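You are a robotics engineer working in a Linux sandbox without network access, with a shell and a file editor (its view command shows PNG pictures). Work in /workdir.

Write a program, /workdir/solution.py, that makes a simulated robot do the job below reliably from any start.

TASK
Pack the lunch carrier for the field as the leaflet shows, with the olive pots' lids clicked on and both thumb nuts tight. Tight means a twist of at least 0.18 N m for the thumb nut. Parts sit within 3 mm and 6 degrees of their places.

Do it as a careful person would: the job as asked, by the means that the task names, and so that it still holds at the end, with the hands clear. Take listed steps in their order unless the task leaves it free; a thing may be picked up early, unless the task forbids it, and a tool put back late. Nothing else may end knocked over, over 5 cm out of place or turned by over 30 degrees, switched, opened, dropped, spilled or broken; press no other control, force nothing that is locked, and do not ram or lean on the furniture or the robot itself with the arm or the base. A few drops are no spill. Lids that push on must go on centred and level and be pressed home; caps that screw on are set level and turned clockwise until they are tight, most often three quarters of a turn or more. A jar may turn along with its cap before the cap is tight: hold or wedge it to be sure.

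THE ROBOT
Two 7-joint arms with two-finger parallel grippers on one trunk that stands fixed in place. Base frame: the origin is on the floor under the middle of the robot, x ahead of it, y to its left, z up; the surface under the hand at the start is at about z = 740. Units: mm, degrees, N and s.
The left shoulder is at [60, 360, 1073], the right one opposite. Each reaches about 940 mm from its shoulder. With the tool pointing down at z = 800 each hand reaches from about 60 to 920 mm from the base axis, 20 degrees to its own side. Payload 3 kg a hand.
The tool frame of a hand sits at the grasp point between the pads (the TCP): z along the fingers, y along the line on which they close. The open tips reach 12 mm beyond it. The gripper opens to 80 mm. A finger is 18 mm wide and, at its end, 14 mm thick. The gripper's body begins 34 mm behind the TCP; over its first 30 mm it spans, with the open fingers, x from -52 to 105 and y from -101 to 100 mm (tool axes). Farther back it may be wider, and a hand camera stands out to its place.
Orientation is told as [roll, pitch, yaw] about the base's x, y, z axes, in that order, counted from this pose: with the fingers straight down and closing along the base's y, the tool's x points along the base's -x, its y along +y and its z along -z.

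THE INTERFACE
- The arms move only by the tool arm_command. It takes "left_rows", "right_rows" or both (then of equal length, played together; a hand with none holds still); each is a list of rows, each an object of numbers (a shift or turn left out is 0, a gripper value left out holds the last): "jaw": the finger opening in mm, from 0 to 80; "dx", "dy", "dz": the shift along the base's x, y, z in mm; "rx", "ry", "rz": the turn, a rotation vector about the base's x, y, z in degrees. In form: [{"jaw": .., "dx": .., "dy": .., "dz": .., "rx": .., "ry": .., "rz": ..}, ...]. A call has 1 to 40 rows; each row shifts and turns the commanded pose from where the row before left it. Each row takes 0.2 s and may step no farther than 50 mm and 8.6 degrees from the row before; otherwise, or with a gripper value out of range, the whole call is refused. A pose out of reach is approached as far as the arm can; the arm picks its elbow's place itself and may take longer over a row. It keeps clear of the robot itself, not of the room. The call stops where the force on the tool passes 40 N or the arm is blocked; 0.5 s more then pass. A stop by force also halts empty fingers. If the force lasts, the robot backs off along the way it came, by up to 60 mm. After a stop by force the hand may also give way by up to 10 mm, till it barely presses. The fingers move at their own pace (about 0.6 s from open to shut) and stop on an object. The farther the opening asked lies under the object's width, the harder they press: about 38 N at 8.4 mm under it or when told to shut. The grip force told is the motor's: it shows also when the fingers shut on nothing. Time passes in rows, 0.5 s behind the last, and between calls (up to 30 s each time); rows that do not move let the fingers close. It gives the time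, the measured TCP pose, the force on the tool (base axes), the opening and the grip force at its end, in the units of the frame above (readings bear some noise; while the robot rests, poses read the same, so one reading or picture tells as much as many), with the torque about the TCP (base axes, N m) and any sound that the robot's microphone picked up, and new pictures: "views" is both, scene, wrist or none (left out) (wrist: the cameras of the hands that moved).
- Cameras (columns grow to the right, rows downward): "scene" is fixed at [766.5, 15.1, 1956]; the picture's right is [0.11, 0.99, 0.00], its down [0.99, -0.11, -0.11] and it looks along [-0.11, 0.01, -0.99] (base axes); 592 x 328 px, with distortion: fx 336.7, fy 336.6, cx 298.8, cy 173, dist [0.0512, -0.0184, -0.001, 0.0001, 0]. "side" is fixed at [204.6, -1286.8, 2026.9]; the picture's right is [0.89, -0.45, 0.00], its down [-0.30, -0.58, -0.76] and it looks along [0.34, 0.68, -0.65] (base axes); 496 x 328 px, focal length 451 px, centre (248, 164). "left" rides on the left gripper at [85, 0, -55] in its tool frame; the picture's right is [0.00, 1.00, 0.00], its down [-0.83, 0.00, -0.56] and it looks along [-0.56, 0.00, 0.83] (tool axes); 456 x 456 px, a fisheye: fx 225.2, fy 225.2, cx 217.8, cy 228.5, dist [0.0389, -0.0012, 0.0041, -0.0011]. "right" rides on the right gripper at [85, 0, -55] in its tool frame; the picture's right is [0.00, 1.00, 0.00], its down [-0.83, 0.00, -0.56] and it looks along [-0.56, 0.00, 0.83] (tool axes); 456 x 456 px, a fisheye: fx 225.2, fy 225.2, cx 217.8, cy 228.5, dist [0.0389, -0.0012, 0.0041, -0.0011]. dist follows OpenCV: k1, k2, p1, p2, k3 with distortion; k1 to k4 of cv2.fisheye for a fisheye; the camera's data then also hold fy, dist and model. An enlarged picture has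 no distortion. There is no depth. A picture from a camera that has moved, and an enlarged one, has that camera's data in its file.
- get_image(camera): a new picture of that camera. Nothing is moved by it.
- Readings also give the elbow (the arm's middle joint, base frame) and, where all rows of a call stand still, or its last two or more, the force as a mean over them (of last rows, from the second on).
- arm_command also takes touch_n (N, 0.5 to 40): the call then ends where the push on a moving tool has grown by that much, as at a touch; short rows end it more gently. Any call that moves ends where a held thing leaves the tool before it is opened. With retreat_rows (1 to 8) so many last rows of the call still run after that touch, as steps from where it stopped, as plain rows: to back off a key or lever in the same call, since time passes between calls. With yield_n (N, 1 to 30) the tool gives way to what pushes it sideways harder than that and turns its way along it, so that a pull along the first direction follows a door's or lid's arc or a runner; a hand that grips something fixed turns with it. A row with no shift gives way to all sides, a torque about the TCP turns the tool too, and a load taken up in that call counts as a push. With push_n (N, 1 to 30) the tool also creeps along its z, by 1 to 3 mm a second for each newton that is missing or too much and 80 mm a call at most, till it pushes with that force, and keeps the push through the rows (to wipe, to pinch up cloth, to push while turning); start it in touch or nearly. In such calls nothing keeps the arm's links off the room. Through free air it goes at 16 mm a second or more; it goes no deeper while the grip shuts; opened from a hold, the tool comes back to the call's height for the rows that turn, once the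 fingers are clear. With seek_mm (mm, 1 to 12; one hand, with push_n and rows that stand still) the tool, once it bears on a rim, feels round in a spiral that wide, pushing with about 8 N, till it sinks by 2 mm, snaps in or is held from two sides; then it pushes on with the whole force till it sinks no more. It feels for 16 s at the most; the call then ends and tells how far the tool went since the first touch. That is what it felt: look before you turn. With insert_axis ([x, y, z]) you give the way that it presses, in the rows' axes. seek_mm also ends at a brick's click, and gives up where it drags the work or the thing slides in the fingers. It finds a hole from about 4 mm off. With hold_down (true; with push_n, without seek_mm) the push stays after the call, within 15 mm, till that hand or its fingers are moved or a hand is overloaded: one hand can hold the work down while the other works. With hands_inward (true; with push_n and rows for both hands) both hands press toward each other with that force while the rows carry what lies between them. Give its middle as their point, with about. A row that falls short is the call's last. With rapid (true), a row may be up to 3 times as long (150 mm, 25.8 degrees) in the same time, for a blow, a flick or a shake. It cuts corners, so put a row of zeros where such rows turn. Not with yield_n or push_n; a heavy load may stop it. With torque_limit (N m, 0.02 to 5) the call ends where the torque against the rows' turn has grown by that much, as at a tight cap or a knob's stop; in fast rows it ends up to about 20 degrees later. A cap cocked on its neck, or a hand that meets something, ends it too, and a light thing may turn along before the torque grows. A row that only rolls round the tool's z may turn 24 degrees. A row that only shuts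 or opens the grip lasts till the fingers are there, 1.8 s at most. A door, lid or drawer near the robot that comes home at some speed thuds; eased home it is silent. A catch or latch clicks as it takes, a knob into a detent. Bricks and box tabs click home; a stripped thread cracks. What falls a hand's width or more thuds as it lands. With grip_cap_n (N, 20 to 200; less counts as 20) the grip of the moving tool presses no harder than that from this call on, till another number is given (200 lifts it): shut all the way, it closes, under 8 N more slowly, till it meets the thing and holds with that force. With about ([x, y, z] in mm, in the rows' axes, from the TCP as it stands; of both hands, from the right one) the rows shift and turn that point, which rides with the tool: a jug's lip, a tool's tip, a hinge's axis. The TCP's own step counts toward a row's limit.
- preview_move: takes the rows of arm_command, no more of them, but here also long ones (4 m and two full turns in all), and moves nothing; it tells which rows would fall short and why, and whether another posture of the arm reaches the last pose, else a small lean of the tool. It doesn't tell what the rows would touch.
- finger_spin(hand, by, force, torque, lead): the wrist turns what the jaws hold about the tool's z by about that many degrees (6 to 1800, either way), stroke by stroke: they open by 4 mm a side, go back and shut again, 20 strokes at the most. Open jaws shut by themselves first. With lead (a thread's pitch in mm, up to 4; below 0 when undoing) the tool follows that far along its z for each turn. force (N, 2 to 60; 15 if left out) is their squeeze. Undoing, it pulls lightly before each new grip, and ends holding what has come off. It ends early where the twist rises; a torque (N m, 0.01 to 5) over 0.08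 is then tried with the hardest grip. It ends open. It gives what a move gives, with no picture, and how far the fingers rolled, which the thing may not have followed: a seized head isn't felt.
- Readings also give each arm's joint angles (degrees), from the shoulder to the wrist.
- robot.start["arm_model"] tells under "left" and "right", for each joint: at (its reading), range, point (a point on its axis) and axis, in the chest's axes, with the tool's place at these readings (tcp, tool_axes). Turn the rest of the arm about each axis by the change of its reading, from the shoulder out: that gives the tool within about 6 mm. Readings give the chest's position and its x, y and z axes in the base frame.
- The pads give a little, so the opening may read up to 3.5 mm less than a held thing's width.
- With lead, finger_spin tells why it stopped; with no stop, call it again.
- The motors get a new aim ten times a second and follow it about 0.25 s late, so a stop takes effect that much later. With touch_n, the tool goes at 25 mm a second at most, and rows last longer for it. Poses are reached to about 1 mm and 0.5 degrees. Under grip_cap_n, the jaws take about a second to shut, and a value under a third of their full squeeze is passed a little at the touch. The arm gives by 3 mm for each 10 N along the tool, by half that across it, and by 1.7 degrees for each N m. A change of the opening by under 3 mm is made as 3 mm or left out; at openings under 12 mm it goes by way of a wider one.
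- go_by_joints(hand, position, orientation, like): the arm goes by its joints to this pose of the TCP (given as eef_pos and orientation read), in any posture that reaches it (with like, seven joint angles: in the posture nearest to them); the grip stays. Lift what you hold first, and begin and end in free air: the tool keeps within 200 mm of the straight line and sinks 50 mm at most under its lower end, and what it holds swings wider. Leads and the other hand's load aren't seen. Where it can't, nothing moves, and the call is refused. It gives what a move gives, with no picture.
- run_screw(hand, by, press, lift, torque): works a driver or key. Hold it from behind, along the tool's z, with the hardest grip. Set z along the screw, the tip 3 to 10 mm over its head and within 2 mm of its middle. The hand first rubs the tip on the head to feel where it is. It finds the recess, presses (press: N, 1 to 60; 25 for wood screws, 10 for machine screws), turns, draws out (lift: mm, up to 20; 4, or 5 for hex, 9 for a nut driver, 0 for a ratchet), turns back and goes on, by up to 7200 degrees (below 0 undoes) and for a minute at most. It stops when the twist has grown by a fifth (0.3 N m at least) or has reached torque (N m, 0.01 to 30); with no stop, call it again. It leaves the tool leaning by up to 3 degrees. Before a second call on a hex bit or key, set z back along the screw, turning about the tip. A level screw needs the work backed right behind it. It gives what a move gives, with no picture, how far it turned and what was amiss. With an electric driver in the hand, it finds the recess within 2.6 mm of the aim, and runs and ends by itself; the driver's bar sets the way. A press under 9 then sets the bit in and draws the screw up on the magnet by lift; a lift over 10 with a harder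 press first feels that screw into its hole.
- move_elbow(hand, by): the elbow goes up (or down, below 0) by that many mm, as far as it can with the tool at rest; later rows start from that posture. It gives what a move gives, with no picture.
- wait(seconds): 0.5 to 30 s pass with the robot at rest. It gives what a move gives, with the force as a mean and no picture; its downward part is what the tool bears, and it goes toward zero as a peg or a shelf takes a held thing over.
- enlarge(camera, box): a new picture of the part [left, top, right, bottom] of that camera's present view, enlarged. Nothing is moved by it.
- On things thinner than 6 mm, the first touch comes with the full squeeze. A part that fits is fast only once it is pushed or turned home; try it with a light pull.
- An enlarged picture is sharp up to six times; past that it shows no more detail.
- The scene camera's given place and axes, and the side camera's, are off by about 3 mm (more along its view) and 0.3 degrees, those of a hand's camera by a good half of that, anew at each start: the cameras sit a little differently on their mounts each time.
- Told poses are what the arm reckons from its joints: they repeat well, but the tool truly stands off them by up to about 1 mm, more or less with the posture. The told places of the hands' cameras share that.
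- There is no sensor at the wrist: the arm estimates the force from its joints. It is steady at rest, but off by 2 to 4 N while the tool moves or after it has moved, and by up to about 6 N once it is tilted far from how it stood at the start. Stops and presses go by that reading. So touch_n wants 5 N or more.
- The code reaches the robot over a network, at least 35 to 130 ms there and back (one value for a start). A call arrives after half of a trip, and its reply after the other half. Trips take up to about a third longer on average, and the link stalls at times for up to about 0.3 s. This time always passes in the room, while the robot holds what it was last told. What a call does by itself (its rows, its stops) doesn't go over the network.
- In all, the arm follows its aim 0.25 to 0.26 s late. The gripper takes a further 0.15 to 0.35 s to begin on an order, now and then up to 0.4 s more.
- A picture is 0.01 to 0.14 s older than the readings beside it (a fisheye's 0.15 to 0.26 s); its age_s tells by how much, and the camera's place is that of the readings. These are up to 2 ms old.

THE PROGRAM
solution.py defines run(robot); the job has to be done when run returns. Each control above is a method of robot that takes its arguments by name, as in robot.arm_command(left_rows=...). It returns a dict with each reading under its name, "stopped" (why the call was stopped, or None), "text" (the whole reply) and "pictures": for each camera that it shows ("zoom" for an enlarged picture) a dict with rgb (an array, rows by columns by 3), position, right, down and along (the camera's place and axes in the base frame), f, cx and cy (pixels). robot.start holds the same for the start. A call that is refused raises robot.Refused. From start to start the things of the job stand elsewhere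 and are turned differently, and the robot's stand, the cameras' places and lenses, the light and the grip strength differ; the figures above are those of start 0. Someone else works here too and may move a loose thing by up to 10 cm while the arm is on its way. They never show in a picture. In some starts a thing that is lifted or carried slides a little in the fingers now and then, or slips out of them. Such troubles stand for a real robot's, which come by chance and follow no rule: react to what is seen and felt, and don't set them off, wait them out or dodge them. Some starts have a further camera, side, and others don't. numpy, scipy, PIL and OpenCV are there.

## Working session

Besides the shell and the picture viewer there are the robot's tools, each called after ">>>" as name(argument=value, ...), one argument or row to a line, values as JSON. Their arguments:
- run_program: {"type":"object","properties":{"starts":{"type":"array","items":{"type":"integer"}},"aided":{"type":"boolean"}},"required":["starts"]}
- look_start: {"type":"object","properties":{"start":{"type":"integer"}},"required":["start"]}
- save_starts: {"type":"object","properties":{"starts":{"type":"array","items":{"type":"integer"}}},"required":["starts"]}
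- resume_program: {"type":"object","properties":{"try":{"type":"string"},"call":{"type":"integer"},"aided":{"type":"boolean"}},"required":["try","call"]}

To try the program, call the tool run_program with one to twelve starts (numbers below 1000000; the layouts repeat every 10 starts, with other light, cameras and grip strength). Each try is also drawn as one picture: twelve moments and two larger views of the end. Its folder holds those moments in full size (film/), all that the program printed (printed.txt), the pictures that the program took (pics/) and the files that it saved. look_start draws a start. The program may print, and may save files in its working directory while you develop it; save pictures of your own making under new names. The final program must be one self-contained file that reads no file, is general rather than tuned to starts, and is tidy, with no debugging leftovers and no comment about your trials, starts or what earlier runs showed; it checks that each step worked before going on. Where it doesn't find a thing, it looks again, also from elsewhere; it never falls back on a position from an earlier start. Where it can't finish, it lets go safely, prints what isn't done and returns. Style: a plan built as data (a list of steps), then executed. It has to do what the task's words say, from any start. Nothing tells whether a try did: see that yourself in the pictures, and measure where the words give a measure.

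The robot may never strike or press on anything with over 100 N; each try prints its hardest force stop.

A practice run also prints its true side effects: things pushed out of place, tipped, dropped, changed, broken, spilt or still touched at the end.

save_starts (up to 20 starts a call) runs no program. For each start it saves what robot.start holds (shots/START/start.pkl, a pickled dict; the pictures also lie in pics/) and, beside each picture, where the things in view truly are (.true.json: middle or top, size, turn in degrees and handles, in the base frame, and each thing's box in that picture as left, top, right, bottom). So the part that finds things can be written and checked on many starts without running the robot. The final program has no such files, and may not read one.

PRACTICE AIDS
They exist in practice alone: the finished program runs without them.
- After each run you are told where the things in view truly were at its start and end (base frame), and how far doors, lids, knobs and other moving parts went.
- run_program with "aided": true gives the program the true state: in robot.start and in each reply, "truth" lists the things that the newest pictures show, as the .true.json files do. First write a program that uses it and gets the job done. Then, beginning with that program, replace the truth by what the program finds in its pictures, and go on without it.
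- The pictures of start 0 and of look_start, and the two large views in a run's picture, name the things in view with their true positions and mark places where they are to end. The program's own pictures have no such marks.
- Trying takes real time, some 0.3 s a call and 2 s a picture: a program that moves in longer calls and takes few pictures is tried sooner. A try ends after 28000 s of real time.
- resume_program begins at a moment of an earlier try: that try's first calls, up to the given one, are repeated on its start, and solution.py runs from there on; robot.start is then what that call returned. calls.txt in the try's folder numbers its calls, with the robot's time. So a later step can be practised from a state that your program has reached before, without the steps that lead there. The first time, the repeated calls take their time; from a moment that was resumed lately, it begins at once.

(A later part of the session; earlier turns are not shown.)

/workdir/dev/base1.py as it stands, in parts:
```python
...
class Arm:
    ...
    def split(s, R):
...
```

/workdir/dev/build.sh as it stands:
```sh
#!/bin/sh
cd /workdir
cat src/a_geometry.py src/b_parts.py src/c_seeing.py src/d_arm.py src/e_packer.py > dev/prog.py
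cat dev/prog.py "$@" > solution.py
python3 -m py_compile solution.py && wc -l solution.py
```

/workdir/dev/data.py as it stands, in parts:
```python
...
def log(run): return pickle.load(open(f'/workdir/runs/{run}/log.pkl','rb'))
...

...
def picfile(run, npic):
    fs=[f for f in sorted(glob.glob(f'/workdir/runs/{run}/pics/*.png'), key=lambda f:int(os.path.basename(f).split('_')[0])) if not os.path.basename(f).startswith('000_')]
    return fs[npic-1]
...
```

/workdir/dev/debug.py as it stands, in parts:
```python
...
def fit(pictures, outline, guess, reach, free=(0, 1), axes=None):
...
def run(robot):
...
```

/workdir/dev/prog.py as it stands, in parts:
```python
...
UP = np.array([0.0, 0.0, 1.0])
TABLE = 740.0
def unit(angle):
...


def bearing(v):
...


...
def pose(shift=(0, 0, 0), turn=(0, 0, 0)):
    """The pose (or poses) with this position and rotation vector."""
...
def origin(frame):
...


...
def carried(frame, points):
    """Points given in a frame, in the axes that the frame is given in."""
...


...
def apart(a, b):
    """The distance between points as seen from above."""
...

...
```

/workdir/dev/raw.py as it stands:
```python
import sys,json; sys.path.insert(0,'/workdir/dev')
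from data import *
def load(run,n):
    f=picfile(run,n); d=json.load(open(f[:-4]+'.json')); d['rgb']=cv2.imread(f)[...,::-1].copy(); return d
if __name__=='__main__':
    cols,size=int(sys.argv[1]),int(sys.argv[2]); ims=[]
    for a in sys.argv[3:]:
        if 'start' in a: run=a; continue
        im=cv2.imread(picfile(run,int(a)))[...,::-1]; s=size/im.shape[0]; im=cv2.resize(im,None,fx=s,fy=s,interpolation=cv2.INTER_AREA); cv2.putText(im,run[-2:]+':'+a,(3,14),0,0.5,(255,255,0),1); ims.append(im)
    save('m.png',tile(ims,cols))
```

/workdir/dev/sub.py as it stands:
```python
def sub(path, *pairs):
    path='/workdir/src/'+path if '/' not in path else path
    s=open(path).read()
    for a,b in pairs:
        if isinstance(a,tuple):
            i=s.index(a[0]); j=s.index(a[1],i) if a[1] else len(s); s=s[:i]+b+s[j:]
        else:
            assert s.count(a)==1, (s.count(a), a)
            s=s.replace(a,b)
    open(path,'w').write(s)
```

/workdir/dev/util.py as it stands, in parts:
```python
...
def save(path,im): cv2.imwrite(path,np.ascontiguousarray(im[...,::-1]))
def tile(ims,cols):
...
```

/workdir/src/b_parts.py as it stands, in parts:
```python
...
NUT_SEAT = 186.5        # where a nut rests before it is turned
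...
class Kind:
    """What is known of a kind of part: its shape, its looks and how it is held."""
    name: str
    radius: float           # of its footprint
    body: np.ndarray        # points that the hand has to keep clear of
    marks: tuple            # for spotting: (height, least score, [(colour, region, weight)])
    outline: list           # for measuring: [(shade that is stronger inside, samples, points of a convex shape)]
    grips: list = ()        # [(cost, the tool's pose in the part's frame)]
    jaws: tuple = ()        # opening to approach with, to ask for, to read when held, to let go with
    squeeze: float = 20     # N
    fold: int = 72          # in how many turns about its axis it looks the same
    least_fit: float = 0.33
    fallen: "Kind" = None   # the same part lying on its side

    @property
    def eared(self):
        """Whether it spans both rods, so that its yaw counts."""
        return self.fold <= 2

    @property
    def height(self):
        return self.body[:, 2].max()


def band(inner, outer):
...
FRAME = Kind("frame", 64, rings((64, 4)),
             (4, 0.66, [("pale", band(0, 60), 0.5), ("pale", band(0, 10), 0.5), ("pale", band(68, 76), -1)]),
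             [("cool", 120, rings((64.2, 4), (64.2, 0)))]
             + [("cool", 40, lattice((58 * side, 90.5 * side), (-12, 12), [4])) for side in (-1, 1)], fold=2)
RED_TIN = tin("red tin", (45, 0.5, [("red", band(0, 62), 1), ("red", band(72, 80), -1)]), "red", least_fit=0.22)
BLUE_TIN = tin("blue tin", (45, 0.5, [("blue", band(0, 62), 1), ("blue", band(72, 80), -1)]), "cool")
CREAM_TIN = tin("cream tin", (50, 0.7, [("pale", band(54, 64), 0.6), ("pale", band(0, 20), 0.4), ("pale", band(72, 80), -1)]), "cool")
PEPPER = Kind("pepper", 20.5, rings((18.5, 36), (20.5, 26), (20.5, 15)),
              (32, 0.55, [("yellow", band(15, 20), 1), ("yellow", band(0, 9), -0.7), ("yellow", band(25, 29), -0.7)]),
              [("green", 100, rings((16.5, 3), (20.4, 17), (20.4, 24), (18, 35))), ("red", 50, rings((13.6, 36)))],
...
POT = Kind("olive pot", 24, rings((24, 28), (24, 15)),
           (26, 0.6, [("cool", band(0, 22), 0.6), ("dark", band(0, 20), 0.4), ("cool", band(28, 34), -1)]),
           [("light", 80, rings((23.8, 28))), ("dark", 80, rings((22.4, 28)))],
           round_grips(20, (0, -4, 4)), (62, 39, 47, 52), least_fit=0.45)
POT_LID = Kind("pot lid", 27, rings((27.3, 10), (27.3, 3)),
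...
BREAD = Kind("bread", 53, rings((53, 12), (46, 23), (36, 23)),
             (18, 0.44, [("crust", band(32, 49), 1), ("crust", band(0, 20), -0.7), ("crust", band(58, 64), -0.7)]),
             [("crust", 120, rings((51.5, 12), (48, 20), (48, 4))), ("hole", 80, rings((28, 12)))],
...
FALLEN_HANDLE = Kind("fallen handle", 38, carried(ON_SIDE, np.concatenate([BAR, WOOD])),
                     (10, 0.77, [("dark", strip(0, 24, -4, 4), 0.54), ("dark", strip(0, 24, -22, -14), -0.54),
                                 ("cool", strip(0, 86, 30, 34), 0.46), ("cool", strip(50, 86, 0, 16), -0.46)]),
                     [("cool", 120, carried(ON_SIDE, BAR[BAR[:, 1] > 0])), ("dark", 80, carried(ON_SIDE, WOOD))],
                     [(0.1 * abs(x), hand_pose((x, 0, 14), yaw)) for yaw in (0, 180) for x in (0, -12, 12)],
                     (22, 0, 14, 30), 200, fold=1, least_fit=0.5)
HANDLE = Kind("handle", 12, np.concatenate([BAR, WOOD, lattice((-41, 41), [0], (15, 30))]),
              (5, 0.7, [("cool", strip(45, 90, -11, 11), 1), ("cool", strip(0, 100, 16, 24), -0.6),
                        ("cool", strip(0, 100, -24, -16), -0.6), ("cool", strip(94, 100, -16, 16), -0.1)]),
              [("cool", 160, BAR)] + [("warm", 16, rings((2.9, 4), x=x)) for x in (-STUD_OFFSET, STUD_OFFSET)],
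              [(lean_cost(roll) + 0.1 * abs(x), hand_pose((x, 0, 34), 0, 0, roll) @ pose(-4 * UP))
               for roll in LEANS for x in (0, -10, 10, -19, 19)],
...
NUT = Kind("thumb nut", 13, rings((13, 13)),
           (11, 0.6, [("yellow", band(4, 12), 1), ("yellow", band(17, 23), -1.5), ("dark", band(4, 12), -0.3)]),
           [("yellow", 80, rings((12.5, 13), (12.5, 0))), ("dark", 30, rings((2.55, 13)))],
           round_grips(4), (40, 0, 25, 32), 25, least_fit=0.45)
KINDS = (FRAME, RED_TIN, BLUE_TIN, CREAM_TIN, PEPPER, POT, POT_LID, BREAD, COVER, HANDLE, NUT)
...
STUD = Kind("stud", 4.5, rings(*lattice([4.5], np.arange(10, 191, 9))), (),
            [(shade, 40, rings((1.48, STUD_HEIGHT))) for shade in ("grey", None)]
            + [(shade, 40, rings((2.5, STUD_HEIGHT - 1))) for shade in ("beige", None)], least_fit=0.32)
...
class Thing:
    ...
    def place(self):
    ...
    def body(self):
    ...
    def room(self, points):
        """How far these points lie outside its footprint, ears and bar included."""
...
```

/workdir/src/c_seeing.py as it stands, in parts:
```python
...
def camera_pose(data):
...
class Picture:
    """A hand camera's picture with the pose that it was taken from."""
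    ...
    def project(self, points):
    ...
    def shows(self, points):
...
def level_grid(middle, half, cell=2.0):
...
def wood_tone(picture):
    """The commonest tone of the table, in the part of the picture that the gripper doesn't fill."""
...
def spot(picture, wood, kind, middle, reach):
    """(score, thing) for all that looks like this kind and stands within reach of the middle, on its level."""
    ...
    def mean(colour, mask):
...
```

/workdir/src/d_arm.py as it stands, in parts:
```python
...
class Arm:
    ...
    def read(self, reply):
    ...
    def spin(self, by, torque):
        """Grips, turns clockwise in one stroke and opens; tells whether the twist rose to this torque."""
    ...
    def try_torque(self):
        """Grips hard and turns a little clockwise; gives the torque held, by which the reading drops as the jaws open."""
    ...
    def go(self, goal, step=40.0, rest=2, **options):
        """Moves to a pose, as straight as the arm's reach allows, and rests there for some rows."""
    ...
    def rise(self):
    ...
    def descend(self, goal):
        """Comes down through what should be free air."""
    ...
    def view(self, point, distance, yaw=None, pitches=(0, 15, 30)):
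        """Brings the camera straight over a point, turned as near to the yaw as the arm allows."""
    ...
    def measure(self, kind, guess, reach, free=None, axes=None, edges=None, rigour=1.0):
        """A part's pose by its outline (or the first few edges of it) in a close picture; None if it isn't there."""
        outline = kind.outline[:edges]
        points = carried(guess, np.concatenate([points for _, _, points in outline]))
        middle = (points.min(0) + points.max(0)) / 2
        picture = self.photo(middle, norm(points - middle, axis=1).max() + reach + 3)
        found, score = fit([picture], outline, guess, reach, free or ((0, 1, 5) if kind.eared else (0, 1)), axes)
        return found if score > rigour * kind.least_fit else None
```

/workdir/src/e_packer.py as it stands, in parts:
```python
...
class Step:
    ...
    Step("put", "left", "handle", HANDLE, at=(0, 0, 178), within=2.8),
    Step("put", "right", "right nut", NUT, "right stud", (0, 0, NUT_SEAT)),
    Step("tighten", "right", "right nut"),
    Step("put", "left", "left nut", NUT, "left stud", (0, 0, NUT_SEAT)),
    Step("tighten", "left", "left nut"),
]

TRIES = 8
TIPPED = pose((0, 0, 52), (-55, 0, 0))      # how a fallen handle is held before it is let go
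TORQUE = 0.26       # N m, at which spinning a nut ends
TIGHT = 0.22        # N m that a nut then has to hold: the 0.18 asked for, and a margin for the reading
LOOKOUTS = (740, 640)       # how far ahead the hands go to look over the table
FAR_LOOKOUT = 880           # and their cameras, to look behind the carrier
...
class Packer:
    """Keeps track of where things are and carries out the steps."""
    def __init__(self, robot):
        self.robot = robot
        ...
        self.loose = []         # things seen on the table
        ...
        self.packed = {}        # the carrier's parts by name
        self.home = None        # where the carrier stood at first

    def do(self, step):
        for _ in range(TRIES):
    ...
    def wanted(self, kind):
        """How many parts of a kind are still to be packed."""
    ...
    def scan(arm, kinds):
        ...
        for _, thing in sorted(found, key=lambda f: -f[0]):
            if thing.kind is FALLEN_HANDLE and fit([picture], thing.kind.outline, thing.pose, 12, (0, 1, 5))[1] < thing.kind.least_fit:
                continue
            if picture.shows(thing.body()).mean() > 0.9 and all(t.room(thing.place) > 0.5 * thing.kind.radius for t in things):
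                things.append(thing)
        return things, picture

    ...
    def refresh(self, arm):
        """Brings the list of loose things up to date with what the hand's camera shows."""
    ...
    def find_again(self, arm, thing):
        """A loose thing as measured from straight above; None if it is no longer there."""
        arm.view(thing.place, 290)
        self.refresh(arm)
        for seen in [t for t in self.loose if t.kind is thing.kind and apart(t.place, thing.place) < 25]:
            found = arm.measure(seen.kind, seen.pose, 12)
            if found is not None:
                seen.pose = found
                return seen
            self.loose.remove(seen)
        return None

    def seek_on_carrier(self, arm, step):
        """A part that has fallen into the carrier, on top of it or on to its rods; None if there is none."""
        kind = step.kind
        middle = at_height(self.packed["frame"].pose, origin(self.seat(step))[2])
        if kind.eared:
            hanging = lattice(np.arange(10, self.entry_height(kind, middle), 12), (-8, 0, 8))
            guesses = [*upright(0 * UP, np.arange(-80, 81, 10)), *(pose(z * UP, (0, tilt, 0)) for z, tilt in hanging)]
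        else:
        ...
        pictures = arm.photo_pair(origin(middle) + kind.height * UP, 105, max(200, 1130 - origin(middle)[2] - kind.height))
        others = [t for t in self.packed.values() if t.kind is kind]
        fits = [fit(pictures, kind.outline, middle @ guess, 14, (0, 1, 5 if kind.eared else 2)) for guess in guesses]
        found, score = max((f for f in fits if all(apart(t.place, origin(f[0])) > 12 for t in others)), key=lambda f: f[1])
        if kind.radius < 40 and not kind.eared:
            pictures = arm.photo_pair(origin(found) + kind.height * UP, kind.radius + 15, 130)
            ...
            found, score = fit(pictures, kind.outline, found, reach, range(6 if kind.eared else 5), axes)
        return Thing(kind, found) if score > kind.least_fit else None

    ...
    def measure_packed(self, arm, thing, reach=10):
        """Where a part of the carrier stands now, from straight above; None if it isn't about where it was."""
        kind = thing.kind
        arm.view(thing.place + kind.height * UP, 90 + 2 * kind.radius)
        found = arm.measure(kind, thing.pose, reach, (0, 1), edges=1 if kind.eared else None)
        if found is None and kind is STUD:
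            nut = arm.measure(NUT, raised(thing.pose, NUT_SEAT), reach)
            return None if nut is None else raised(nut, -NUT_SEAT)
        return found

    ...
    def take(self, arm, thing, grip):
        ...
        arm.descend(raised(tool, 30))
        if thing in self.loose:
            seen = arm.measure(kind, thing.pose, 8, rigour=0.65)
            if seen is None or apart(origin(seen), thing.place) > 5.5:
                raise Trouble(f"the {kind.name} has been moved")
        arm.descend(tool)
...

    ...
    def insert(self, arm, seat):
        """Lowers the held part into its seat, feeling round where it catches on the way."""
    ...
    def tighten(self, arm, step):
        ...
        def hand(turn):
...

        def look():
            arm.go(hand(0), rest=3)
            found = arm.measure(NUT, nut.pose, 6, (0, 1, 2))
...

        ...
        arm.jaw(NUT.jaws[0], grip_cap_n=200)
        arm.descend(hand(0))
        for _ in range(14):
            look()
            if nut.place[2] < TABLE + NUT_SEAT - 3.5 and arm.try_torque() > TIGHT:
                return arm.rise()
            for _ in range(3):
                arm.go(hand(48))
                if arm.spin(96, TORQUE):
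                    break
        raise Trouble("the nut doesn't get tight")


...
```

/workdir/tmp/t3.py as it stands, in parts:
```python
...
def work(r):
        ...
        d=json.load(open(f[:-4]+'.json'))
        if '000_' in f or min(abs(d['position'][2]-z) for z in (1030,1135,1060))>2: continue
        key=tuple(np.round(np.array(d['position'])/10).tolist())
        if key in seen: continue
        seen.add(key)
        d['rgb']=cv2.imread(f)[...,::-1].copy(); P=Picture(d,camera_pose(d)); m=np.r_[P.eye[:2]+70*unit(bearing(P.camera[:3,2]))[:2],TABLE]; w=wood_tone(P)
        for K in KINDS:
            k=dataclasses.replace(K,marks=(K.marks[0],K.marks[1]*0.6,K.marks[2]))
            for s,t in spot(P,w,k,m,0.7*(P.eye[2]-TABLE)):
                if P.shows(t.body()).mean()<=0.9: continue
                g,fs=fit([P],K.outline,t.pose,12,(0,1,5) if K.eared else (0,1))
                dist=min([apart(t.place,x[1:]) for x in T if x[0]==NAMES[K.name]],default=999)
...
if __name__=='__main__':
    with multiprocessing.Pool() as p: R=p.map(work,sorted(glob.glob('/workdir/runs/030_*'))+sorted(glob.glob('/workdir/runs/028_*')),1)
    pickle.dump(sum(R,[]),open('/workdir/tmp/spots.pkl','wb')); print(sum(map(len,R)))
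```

```bash
cd /workdir/dev && python3 - <<'E'
from sub import sub
sub('e_packer.py',('''        arm.descend(hand(0))
        for _ in range(14):
            look()
            if nut.place[2] < TABLE + NUT_SEAT - 3.5 and arm.try_torque() > TIGHT:
                return arm.rise()
            for _ in range(3):
                arm.go(hand(48))
                if arm.spin(96, TORQUE):
                    break
''','''        arm.descend(hand(0))
        look()
        for _ in range(14):
            height = nut.place[2]
            resists = any(stroke() for _ in range(3))
            look()
            if nut.place[2] < TABLE + NUT_SEAT - 3.5 and (resists or nut.place[2] > height - 0.25):
                arm.go(hand(28))    # the pads slip on the nut's corners: the tries go round till they bear on flats
                if any(arm.try_torque() > TIGHT for _ in range(7)):
                    return arm.rise()
'''),('''        def look():
            arm.go(hand(0), rest=3)''','''        def stroke():
            arm.go(hand(48))
            return arm.spin(96, TORQUE)

        def look():
            arm.go(hand(0), rest=3)'''),
('''    Step("put", "right", "right nut", NUT, "right stud", (0, 0, NUT_SEAT)),
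    Step("tighten", "right", "right nut"),
    Step("put", "left", "left nut", NUT, "left stud", (0, 0, NUT_SEAT)),
    Step("tighten", "left", "left nut"),
''','''    Step("put", "left", "left nut", NUT, "left stud", (0, 0, NUT_SEAT)),
    Step("tighten", "left", "left nut"),
    Step("put", "right", "right nut", NUT, "right stud", (0, 0, NUT_SEAT)),
    Step("tighten", "right", "right nut"),
'''))
E
cd ..; cat runs/031_*/texts.txt | grep "heard" | sort | uniq -c; sed -n "/== put right pot's lid/,/== put cream/p" runs/031_start43/dbg.txt | grep -v "fit stud" | cut -c1-150 | sed 's/stopped in row//;s/(right hand)//' | head -50
```

```text
     24     heard: snap
      2     heard: thud
== put right pot's lid (call 404)
  #406 p95 fit olive pot 0.91 at [766.1 -30.4 802. ] yaw -88.2 d [-0.23  0.77] | err [ 0.1 -0.4  0. ] yaw -89.0 tilt 0
  #409 p97 fit pot lid 0.78 at [ 603.  -309.8  740. ] yaw 0.0 d [-1.76 -0.52] | err [0.  0.2 0. ] yaw -98.0 tilt 0
  grip pot lid [([-73.0, -15.0, 0.0], 2.1), ([-95.0, -15.0, 0.0], 41.2)]
  #413 p98 fit pot lid 0.69 at [ 602.5 -310.1  740. ] yaw -95.0 d [ 0.43 -0.52] | err [-0.5 -0.1  0. ] yaw -98.0 tilt 0
    stop:  8 (right hand touch [[764.9, -25.2, 843.0]] [[2.1, 0.6, -0.2]]
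  lowered: left 3.9 side [0.1 0. ] F [ 2.1  0.6 -0.2] gap 54.4
  #427 p99 hand pot lid 0.62 at [766.8 -30.2 836.5] yaw -73.1 d [ 0.33 -1.04 -0.89] | err [-0.2  0.8  0.5] yaw -77.0 tilt 1
    stop:  12 (right han touch [[764.7, -25.0, 839.4]] [[0.0, -0.3, 1.8]]
  lowered: left 1.1 side [0.5 0.2] F [ 0.  -0.3  1.8] gap 54.4
  #438 p100 fit pot lid 0.75 at [763.9 -31.  824. ] yaw -88.2 d [ 0.52 -2.24] | err [-0.1 -0.   0. ] yaw -79.0 tilt 0
  #445 p103 fit pot lid 0.76 at [763.5 -31.1 824. ] yaw -88.9 d [ 0.41 -1.79] | err [-0.5 -0.1 -0. ] yaw -79.0 tilt 0
put right pot's lid: the pot lid doesn't stay in its place
  #455 new [] gone [('handle', 730, -128)]
  #479 p117 pair pot lid 0.16 at [738.7  35.4 835.3] yaw -88.9 d [ 4.79 16.75 11.26]
  #479 p117 pair pot lid 0.76 at [759.8  30.7 826.3] yaw -88.9 d [ 9.88 17.74  2.27] | err [-0.2  0.7  3.3] yaw -49.0 tilt 0
  #479 p117 pair pot lid 0.77 at [759.8  30.7 826.2] yaw -88.9 d [ 9.9  17.79 24.22] | err [-0.2  0.7  3.2] yaw -49.0 tilt 0
  #479 p117 pair pot lid 0.77 at [759.8  30.7 826.2] yaw -88.9 d [-10.11  17.78  24.23] | err [-0.2  0.7  3.2] yaw -49.0 tilt 0
  #483 p119 pair pot lid 0.75 at [763.9 -31.3 825.6] yaw -89.4 d [-0.72 -0.01 -2.49  2.52 -8.11] | err [-0.1 -0.3  1.6] yaw -79.0 tilt 0
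  #483 p119 pair pot lid 0.72 at [764.2 -31.6 826.2] yaw -89.6 d [-0.15 -0.15  0.53  3.37 -3.52] | err [ 0.2 -0.6  2.2] yaw -79.0 tilt 0
  #483 p119 pair pot lid 0.75 at [764.  -31.3 825.5] yaw -89.3 d [ 0.16  0.07 -0.64 -2.58  4.32] | err [-0.  -0.3  1.5] yaw -79.0 tilt 0
  grip pot lid [([-80.0, -18.0, 2.0], 2.0)]
  grip pot lid [([45.0, -10.0, 0.0], 26.3)]
    stop:  9 (right hand touch [[644.2, -352.3, 757.4]] [[0.2, 0.2, 0.9]]
  lowered: left 1.7 side [0.  0.8] F [0.2 0.2 0.9] gap 54.4
  #503 p120 fit olive pot 0.90 at [763.5 -31.  802. ] yaw -88.9 d [ 0.34 -1.86] | err [ 0.5  0.  -0. ] yaw -91.0 tilt 0
  #510 p124 fit pot lid 0.78 at [ 647.4 -348.1  740. ] yaw 0.0 d [-1.12 -0.4 ] | err [-0.6 -0.1  0. ] yaw 44.0 tilt 0
  grip pot lid [([-79.0, -10.0, 0.0], 1.1), ([-100.0, -10.0, 0.0], 21.2)]
  #514 p125 fit pot lid 0.69 at [ 647.4 -348.7  740. ] yaw -100.0 d [0.59 0.15] | err [-0.6 -0.7  0. ] yaw 44.0 tilt 0
    stop:  12 (right han touch [[762.6, -25.4, 839.8]] [[1.1, 0.2, 1.0]]
  lowered: left 0.5 side [0.  0.5] F [1.1 0.2 1. ] gap 54.1
  #531 p126 fit pot lid 0.75 at [763.8 -31.  824. ] yaw -88.9 d [0.   0.32] | err [-0.2  0.  -0. ] yaw 65.0 tilt 0
== press right pot's lid (call 531)
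  grip pot lid [([-49.0, -10.0, 0.0], 6.3)]
    stop:  9 (right hand touch [[767.9, -36.6, 847.9]] [[-0.7, 1.0, 0.5]]
  lowered: left 0.3 side [-0.3  0. ] F [-0.7  1.   0.5] gap 0.0
    heard: snap
== centre left pot's lid (call 544)
  #546 p127 fit blue tin 0.83 at [762.7   0.7 795. ] yaw -88.9 d [-0.01 -0.15] | err [-0.3  0.7  0. ] yaw -89.0 tilt 0
  #548 p128 fit pot lid 0.77 at [760.8  30.9 823. ] yaw -88.9 d [ 1.26 -1.33] | err [-0.2 -0.1  0. ] yaw -49.0 tilt 0
== centre right pot's lid (call 548)
  #550 p129 fit blue tin 0.84 at [762.7   0.6 795. ] yaw -88.9 d [0.05 0.03] | err [-0.3  0.6  0. ] yaw -89.0 tilt 0
  #552 p130 fit pot lid 0.77 at [764.  -30.2 823. ] yaw -88.9 d [-0.68  0.75] | err [ 0.  -0.2  0. ] yaw 65.0 tilt 0
== put cream tin (call 552)
```

```bash
cd /workdir && dev/build.sh dev/debug.py && python3 - <<'E'
s=open('tmp/t3.py').read()
s=s.replace("""            for s,t in spot(P,w,k,m,0.7*(P.eye[2]-TABLE)):
                if P.shows(t.body()).mean()<=0.9: continue
""","""            kept=[]
            for s,t in sorted(spot(P,w,k,m,0.7*(P.eye[2]-TABLE)),key=lambda f:-f[0])[:30]:
                if len(kept)>=5 or any(apart(t.place,q)<K.radius for q in kept) or P.shows(t.body()).mean()<=0.9: continue
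                kept.append(t.place)
""").replace("K.marks[1]*0.6","K.marks[1]*0.7").replace("        seen.add(key)\n","        seen.add(key)\n        if len(seen)%3 and not run.endswith('0_start45'): continue\n").replace("'/workdir/runs/030_*'","'/workdir/runs/030_start4[1458]'").replace("sorted(glob.glob('/workdir/runs/028_*'))","sorted(glob.glob('/workdir/runs/028_*'))+sorted(glob.glob('/workdir/runs/031_start4*'))")
open('tmp/t3.py','w').write(s)
E
time OMP_NUM_THREADS=1 OPENBLAS_NUM_THREADS=1 timeout 560 python3 tmp/t3.py
```

```text
1402 solution.py
1827
real	3m13.502s
user	6m17.904s
sys	0m2.058s
```

```bash
cd /workdir && cat > tmp/t5.py <<'E'
import sys; sys.path.insert(0,'/workdir/dev')
from raw import *; from prog import *
R=pickle.load(open('/workdir/tmp/spots.pkl','rb')); ims=[]
for K in KINDS:
    a=np.full((260,300,3),255,np.uint8)
    X=lambda s,f:(int(10+(s-0.25)*360),int(250-f*260))
    for v in np.arange(0.1,1,0.1): cv2.line(a,X(0.25,v),X(1.05,v),(225,225,225)); cv2.line(a,X(v,0),X(v,1),(225,225,225))
    cv2.line(a,X(K.marks[1],0),X(K.marks[1],1),(0,0,0)); cv2.line(a,X(0.25,K.least_fit),X(1.05,K.least_fit),(0,0,0))
    for r in R:
        if r['kind']==K.name and (r['dframe']>75 or K is FRAME):
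            c=(0,160,0) if r['dist']<12 else (200,200,0) if r['dist']<1.5*K.radius+(80 if K is HANDLE else 0) else (255,0,0)
            cv2.circle(a,X(r['s'],r['fs']),2,c,-1)
    cv2.putText(a,K.name,(12,16),0,0.5,(0,0,255)); ims.append(a)
save('m.png',tile(ims,4))
E
python3 tmp/t5.py
```

```text
(no output)
```

View /workdir/tmp/m.png

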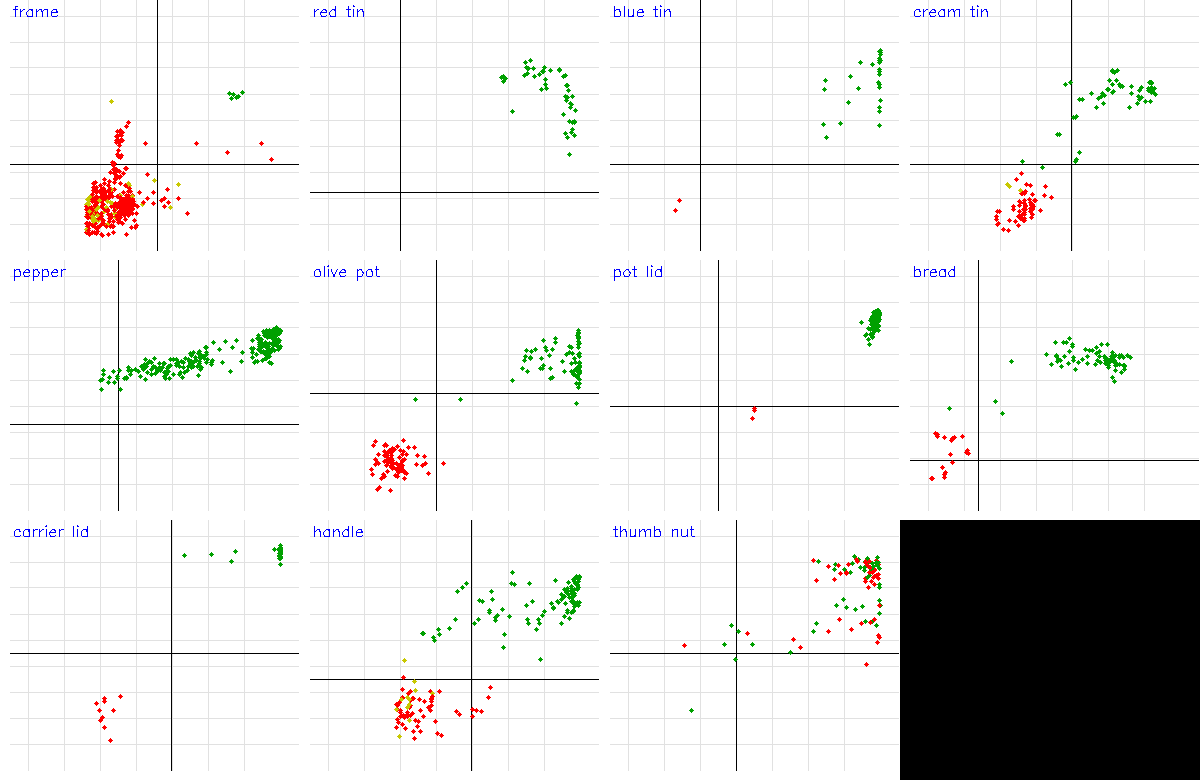

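```bash
cd /workdir/dev && grep -h "fit frame" ../runs/0{28,30,31}_*/dbg.txt | awk '{print $5}' | sort -n | head -3 | tr '\n' ' '; python3 - <<'E'
from sub import sub
sub('e_packer.py',('''            if thing.kind is FALLEN_HANDLE and fit([picture], thing.kind.outline, thing.pose, 12, (0, 1, 5))[1] < thing.kind.least_fit:
                continue
            if picture.shows(thing.body()).mean() > 0.9 and all(t.room(thing.place) > 0.5 * thing.kind.radius for t in things):
                things.append(thing)
''','''            kind = thing.kind
            if picture.shows(thing.body()).mean() > 0.9 and all(t.room(thing.place) > 0.5 * kind.radius for t in things):
                thing.pose, score = fit([picture], kind.outline, thing.pose, 12, kind.freedom)
                if score > kind.least_fit:
                    things.append(thing)
'''))
sub('d_arm.py',('free or ((0, 1, 5) if kind.eared else (0, 1))','free or kind.freedom'))
sub('b_parts.py',('''    @property
    def height(self):''','''    @property
    def freedom(self):
        """What is to be measured of it when it stands on a level: x and y, and the yaw if that counts."""
        return (0, 1, 5) if self.eared else (0, 1)

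    @property
    def height(self):'''),
('for side in (-1, 1)], fold=2)','for side in (-1, 1)],\n             fold=2, least_fit=0.45)'),
('''(50, 0.7, [("pale", band(54, 64), 0.6), ("pale", band(0, 20), 0.4), ("pale", band(72, 80), -1)]), "cool")''','''(50, 0.55, [("pale", band(54, 64), 0.6), ("pale", band(0, 20), 0.4), ("pale", band(72, 80), -1)]),
                "cool", least_fit=0.31)'''),
('(32, 0.55,','(32, 0.4,'),('(26, 0.6,','(26, 0.55,'),('(18, 0.44,','(18, 0.43,'),('(5, 0.7,','(5, 0.6,'),('(11, 0.6,','(11, 0.5,'),('fold=1, least_fit=0.5','fold=1, least_fit=0.48'))
E
./build.sh dev/debug.py; cd ..; cat > tmp/t6.py <<'E'
import sys,time; sys.path.insert(0,'/workdir/dev')
from raw import *; from prog import *
import multiprocessing, types, collections
cv2.setNumThreads(1)
NAMES = {"frame":"carrier frame","red tin":"red lunch tin","blue tin":"blue lunch tin","cream tin":"cream lunch tin","pepper":"stuffed pepper","olive pot":"olive pot","pot lid":"olive pot lid","bread":"sesame bread ring","carrier lid":"carrier lid","handle":"carrier handle","thumb nut":"thumb nut"}
def work(r):
    run=os.path.basename(r); P=Packer.__new__(Packer); P.loose=[]; P.packed={}; t0=time.time()
    for n in (1,2,3,4):
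        d=load(run,n); pic=Picture(d,camera_pose(d)); P.refresh(types.SimpleNamespace(photo=lambda:pic,place=pic.eye+pic.camera[:3,2]))
    C=collections.Counter(t.kind.name for t in P.loose); W={k.name:max(1,P.wanted(k)) for k in KINDS}
    T=json.load(open(glob.glob(f'/workdir/shots/{run[-1]}/pics/*scene*.true.json')[0]))['things']
    bad=[(t.kind.name,t.place[:2].round().tolist()) for t in P.loose if t.kind is not NUT and min(apart(t.place,o['centre']) for o in T if o['name']==NAMES[t.kind.name])>8]
    return f"{run[-2:]} {time.time()-t0:.0f}s {({k:C[k]-v for k,v in W.items() if C[k]!=v}) or ''}{bad or ''}"
if __name__=='__main__':
    with multiprocessing.Pool() as p: print('; '.join(p.map(work,sorted(glob.glob('/workdir/runs/028_*')+glob.glob('/workdir/runs/024_*')+glob.glob('/workdir/runs/030_start4*')),1)))
E
OMP_NUM_THREADS=1 OPENBLAS_NUM_THREADS=1 timeout 560 python3 tmp/t6.py
```

```text
0.49 0.50 0.56 1410 solution.pymultiprocessing.pool.RemoteTraceback: 
"""
Traceback (most recent call last):
  File "/workdir/tmp/t6.py", line 9, in work
    d=load(run,n); pic=Picture(d,camera_pose(d)); P.refresh(types.SimpleNamespace(photo=lambda:pic,place=pic.eye+pic.camera[:3,2]))
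  File "/workdir/dev/raw.py", line 4, in load
    f=picfile(run,n); d=json.load(open(f[:-4]+'.json')); d['rgb']=cv2.imread(f)[...,::-1].copy(); return d
  File "/workdir/dev/data.py", line 14, in picfile
    return fs[npic-1]
           ~~^^^^^^^^
IndexError: list index out of range
"""

The above exception was the direct cause of the following exception:

Traceback (most recent call last):
  File "/workdir/tmp/t6.py", line 15, in <module>
    with multiprocessing.Pool() as p: print('; '.join(p.map(work,sorted(glob.glob('/workdir/runs/028_*')+glob.glob('/workdir/runs/024_*')+glob.glob('/workdir/runs/030_start4*')),1)))
                                                      ~~~~~^^^^^^^^^^^^^^^^^^^^^^^^^^^^^^^^^^^^^^^^^^^^^^^^^^^^^^^^^^^^^^^^^^^^^^^^^^^^^^^^^^^^^^^^^^^^^^^^^^^^^^^^^^^^^^^^^^^^^^^^^
IndexError: list index out of range
```

```bash
cd /workdir && sed -i 's/fold=2, least_fit=0.45)/fold=2, least_fit=0.42)/' src/b_parts.py && dev/build.sh dev/debug.py && sed -i "s#+glob.glob('/workdir/runs/024_\*')##" tmp/t6.py && OMP_NUM_THREADS=1 OPENBLAS_NUM_THREADS=1 timeout 560 python3 tmp/t6.py 2>&1 | tail -3 | cut -c1-900; python3 - <<'E'
import sys; sys.path.insert(0,'/workdir/dev')
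from raw import *; from prog import *
import collections
S=collections.defaultdict(list)
for r in sorted(glob.glob('/workdir/runs/028_*')+glob.glob('/workdir/runs/031_*')):
    for e in log(os.path.basename(r)):
        if e['first'] is None if 'first' in e else True: S[e['name'],e['reach']].append(round(float(e['score']),2))
KN={k.name:k for k in KINDS+(STUD,FALLEN_HANDLE)}
for (k,r),v in sorted(S.items()):
    if r in (10,12,6): print(k,r,'lim',KN[k].least_fit,len(v),sorted(v)[:6])
E
```

```text
1410 solution.py
24 7s ; 28 7s {'thumb nut': -1}; 29 7s ; 31 7s ; 32 7s {'thumb nut': -1}; 33 7s ; 34 7s ; 35 7s ; 36 7s ; 37 7s ; 38 7s ; 39 7s ; 40 7s {'thumb nut': -1}; 41 7s ; 42 7s ; 43 7s ; 44 7s ; 45 7s ; 46 7s ; 47 7s {'olive pot': -1}; 48 8s 
blue tin 10 lim 0.33 144 [0.8, 0.8, 0.8, 0.81, 0.81, 0.82]
blue tin 12 lim 0.33 27 [0.76, 0.77, 0.78, 0.78, 0.78, 0.79]
bread 10 lim 0.19 33 [0.29, 0.29, 0.3, 0.3, 0.3, 0.31]
bread 12 lim 0.19 36 [0.31, 0.31, 0.31, 0.32, 0.32, 0.32]
carrier lid 10 lim 0.45 25 [0.61, 0.63, 0.83, 0.84, 0.85, 0.86]
carrier lid 12 lim 0.45 24 [0.84, 0.86, 0.86, 0.87, 0.87, 0.87]
cream tin 10 lim 0.31 111 [0.58, 0.58, 0.58, 0.59, 0.59, 0.6]
cream tin 12 lim 0.31 23 [0.66, 0.67, 0.68, 0.68, 0.68, 0.69]
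fallen handle 12 lim 0.48 4 [0.2, 0.25, 0.26, 0.45]
frame 12 lim 0.42 24 [0.49, 0.56, 0.56, 0.57, 0.57, 0.58]
handle 10 lim 0.35 23 [0.57, 0.59, 0.6, 0.6, 0.6, 0.6]
handle 12 lim 0.35 31 [0.7, 0.73, 0.73, 0.74, 0.75, 0.75]
olive pot 10 lim 0.45 96 [0.84, 0.87, 0.88, 0.88, 0.89, 0.89]
olive pot 12 lim 0.45 51 [0.86, 0.86, 0.87, 0.87, 0.87, 0.87]
pepper 10 lim 0.33 99 [0.59, 0.59, 0.6, 0.6, 0.6, 0.61]
pepper 12 lim 0.33 97 [0.58, 0.61, 0.62, 0.62, 0.62, 0.62]
pot lid 10 lim 0.4 82 [0.69, 0.69, 0.7, 0.74, 0.74, 0.74]
pot lid 12 lim 0.4 50 [0.76, 0.76, 0.77, 0.78, 0.78, 0.78]
red tin 10 lim 0.22 227 [0.48, 0.5, 0.51, 0.51, 0.51, 0.51]
red tin 12 lim 0.22 33 [0.63, 0.64, 0.64, 0.65, 0.65, 0.65]
stud 10 lim 0.32 1061 [0.13, 0.13, 0.14, 0.14, 0.14, 0.14]
thumb nut 6 lim 0.45 976 [0.71, 0.72, 0.73, 0.73, 0.73, 0.73]
thumb nut 10 lim 0.45 174 [0.14, 0.14, 0.15, 0.16, 0.18, 0.18]
thumb nut 12 lim 0.45 69 [0.49, 0.67, 0.68, 0.71, 0.72, 0.72]
```

```bash
cd /workdir && python3 - <<'E'
import sys; sys.path.insert(0,'/workdir/dev')
from raw import *; from prog import *
for r in sorted(glob.glob('/workdir/runs/030_*')):
    run=os.path.basename(r); L=[e for e in log(run) if e['first'] and e['reach']==2]; out=[]
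    for e in L:
        top=carried(e['found'],[0,0,15]); o=min(e['truth'],key=lambda o:norm(top-o['centre'])+(0 if e['name'].split()[0] in o['name'] and e['name'].split()[-1] in o['name'] else 900))
        s=f"{e['name']} {e['score']:.2f} t{np.degrees(np.arccos(e['found'][2,2])):.0f}/{o['tilt']} d{norm(top-o['centre']):.0f}"
        if not out or out[-1][:9]!=s[:9]: out.append(s)
    print(run[-2:],'; '.join(out))
E
```

```text
28 pepper 0.78 t1/0 d2; olive pot 0.92 t1/0 d2; bread 0.54 t3/0 d2; carrier lid 0.83 t22/22 d4; handle 0.55 t4/8 d2
33 blue tin 0.80 t1/0 d13; pot lid 0.34 t38/133 d12
37 blue tin 0.29 t11/50 d26
40 pepper 0.52 t44/50 d6
41 red tin 0.41 t3/0 d15; pepper 0.65 t1/0 d4
42 pepper 0.67 t2/0 d4
43 pepper 0.67 t1/0 d1
44 red tin 0.43 t11/12 d12; cream tin 0.19 t20/49 d14
45 pepper 0.66 t1/0 d2; olive pot 0.75 t14/0 d3; pot lid 0.79 t6/0 d10
46 
47 
48 
```

```bash
cd /workdir/dev && python3 - <<'E'
from sub import sub
sub('e_packer.py',('''        others = [t for t in self.packed.values() if t.kind is kind]
''',''),('''        found, score = max((f for f in fits if all(apart(t.place, origin(f[0])) > 12 for t in others)), key=lambda f: f[1])
''','''        found, score = max(fits, key=lambda f: f[1] * is_new(f[0]))
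'''),('''return Thing(kind, found) if score > kind.least_fit else None''','''return Thing(kind, found) if score > 1.3 * kind.least_fit and is_new(found) else None'''),
('''on to its rods; None if there is none."""
        kind = step.kind
''','''on to its rods; None if there is none."""
        def is_new(found):
            return all(apart(t.place, origin(found)) > 12 for t in self.packed.values() if t.kind is kind)

        kind = step.kind
'''))
sub('b_parts.py',('(62, 39, 47, 52), least_fit=0.45','(62, 39, 47, 52), least_fit=0.36'),('25, least_fit=0.45','25, least_fit=0.36'))
E
./build.sh dev/debug.py; cd ..;  OMP_NUM_THREADS=1 OPENBLAS_NUM_THREADS=1 timeout 560 python3 tmp/t6.py 2>&1 | tail -3 | sed 's/ [0-9]s ;//g' | cut -c1-900; grep -B9 -A3 "meets nothing" runs/031_start33/dbg.txt | cut -c1-150
```

```text
1412 solution.py
24 28 8s {'thumb nut': -1}; 29 31 32 7s {'thumb nut': -1}; 33 34 35 36 37 38 39 40 41 42 43 44 45 46 47 8s {'olive pot': -1}; 48 8s 
  #190 p56 fit pepper 0.53 at [604.4 281.8 740. ] yaw 65.0 d [-0.27 -0.21] | err [ 0.4 -0.2  0. ] yaw -31.0 tilt 0
    stop: stopped in row 3 (left hand) : the held thing left the tool; the commanded pose is now th [[604.8, 284.0, 889.5]] [[0.7, -1.5, 1.3]]
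put near right pepper: the pepper has left the fingers
  #203 new [('pepper', 604, 283)] gone []
  #207 p61 fit red tin 0.60 at [762.5   1.7 745. ] yaw -89.5 d [ 0.06 -0.22] | err [0.5 0.7 0. ] yaw -89.0 tilt 0
  #210 p63 fit pepper 0.64 at [603.2 282.7 740. ] yaw 0.0 d [-1.15  0.9 ] | err [0.2 0.7 0. ] yaw -33.0 tilt 0
  grip pepper [([-134.0, -15.0, 0.0], 3.8), ([-115.0, -15.0, 0.0], 15.8)]
  #214 p64 fit pepper 0.50 at [602.9 282.2 740. ] yaw -115.0 d [ 0.59 -0.05] | err [-0.1  0.2  0. ] yaw -33.0 tilt 0
  lowered: left -3.2 side [-0.1 -0.1] F [-0.6 -1.1  1.5] gap 37.6
put near right pepper: the pepper meets nothing in its seat
  grip pepper [([-75.0, -15.0, 0.0], 20.7)]
    stop: stopped in row 14 (left hand touch [[602.2, 43.3, 769.4]] [[-1.3, 0.4, 3.3]]
  lowered: left -2.8 side [-0.2 -0.3] F [-1.3  0.4  3.3] gap 37.6
```

```bash
cd /workdir && cat > tmp/t7.py <<'E'
import sys; sys.path.insert(0,'/workdir/dev')
from raw import *; from prog import *
for run,K in (('028_start28',NUT),('028_start32',NUT),('030_start47',POT)):
    for n in (1,2):
        d=load(run,n); P=Picture(d,camera_pose(d)); m=np.r_[P.eye[:2]+70*unit(bearing(P.camera[:3,2]))[:2],TABLE]
        import dataclasses; k=dataclasses.replace(K,marks=(K.marks[0],0.2 if K is NUT else 0.45,K.marks[2]))
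        print(run,n,[(round(float(s),2),t.place[:2].round().tolist(),round(float(fit([P],K.outline,t.pose,12)[1]),2),float(P.shows(t.body()).mean().round(2))) for s,t in spot(P,wood_tone(P),k,m,0.7*(P.eye[2]-TABLE)) if t.place[0]>560][:6])
E
python3 tmp/t7.py; python3 dev/raw.py 3 400 028_start28 1 028_start32 1 030_start47 2
```

```text
028_start28 1 [(0.22, [608.0, -372.0], 0.2, 1.0), (0.99, [698.0, -418.0], 0.78, 1.0)]
028_start28 2 [(0.47, [607.0, -369.0], 0.48, 1.0), (0.34, [655.0, 107.0], 0.34, 1.0)]
028_start32 1 [(1.0, [662.0, -381.0], 0.72, 1.0)]
028_start32 2 [(0.32, [591.0, 89.0], 0.34, 1.0), (0.96, [661.0, -381.0], 0.7, 1.0)]
030_start47 1 [(1.0, [625.0, -201.0], 0.43, 1.0), (1.0, [699.0, -193.0], 0.43, 1.0)]
030_start47 2 [(0.93, [627.0, -203.0], 0.48, 1.0), (1.0, [701.0, -191.0], 0.35, 1.0)]
```

View /workdir/tmp/m.png

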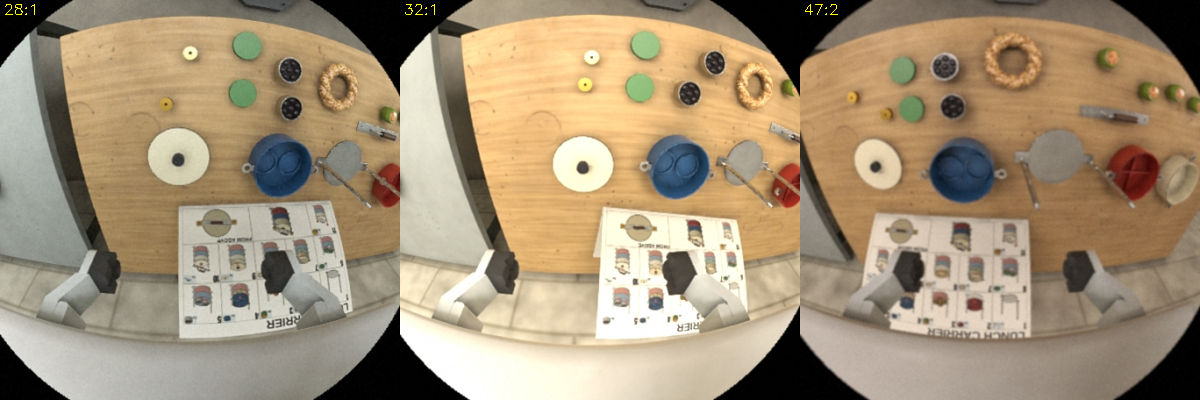

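```bash
cd /workdir && cat > tmp/t8.py <<'E'
import sys; sys.path.insert(0,'/workdir/dev')
from raw import *; from prog import *
ims=[]
for run,c in (('028_start32',(614,-369)),('031_start28',(604,-370))):
    k=0; fs=[f for f in sorted(glob.glob(f'/workdir/runs/{run}/pics/*.png'), key=lambda f:int(os.path.basename(f).split('_')[0])) if '000_' not in f]
    for n,f in enumerate(fs,1):
        d=json.load(open(f[:-4]+'.json')); p=np.r_[c,750.]
        if apart(d['position'],p)>(260 if n<5 else 130) or 'scene' in f: continue
        d['rgb']=cv2.imread(f)[...,::-1].copy(); P=Picture(d,camera_pose(d))
        if not P.shows(p): continue
        a=cv2.remap(d['rgb'],P.project(level_grid(p,25,0.5)).astype(np.float32),None,cv2.INTER_LINEAR)
        cv2.putText(a,f"{n} {fit([P],NUT.outline,pose((*c,740)),12)[1]:.2f}",(1,10),0,0.35,(0,0,255)); cv2.putText(a,' '.join(f'{v:.0f}' for v in P.eye-p),(1,97),0,0.35,(0,0,255)); ims.append(a)
save('m.png',tile(ims,10))
E
python3 tmp/t8.py
```

```text
(no output)
```

View /workdir/tmp/m.png

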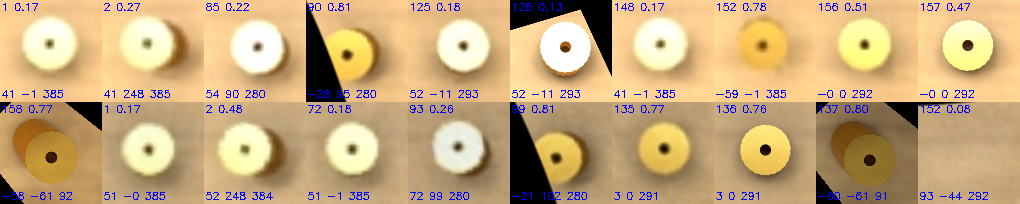

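```bash
cd /workdir/dev && python3 - <<'E'
from sub import sub
sub('e_packer.py',('''        """A loose thing as measured from straight above; None if it is no longer there."""
        arm.view(thing.place, 290)
        self.refresh(arm)
        for seen in [t for t in self.loose if t.kind is thing.kind and apart(t.place, thing.place) < 25]:
            found = arm.measure(seen.kind, seen.pose, 12)
            if found is not None:
                seen.pose = found
                return seen
            self.loose.remove(seen)
        return None
''','''        """A loose thing as measured from straight above or, in case of glare, aslant; None if it is no longer there."""
        for slant in (0, -70):
            arm.view(thing.place + [slant, 0, 0], 290)
            self.refresh(arm)
            for seen in [t for t in self.loose if t.kind is thing.kind and apart(t.place, thing.place) < 25]:
                found = arm.measure(seen.kind, seen.pose, 12)
                if found is not None:
                    seen.pose = found
                    return seen
                self.loose.remove(seen)
        return None
'''),('LOOKOUTS = (740, 640)       # how','LOOKOUTS = (740, 650, 560)  # how'),
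('''        if thing in self.loose:
            seen = arm.measure(kind, thing.pose, 8, rigour=0.65)
            if seen is None or apart(origin(seen), thing.place) > 5.5:
''','''        if thing in self.loose and apart(thing.place, self.doubted) > 2:
            seen = arm.measure(kind, thing.pose, 8, rigour=0.65)
            if seen is None or apart(origin(seen), thing.place) > 5.5:
                self.doubted = thing.place
'''),('''        self.home = None        # where the carrier stood at first
''','''        self.home = None        # where the carrier stood at first
        self.doubted = 0 * UP   # where a close look last missed a part; if it is found there again, that look was wrong
'''))
E
./build.sh dev/debug.py; cp -r ../src ../tmp/src_032
```

```text
1415 solution.py
```

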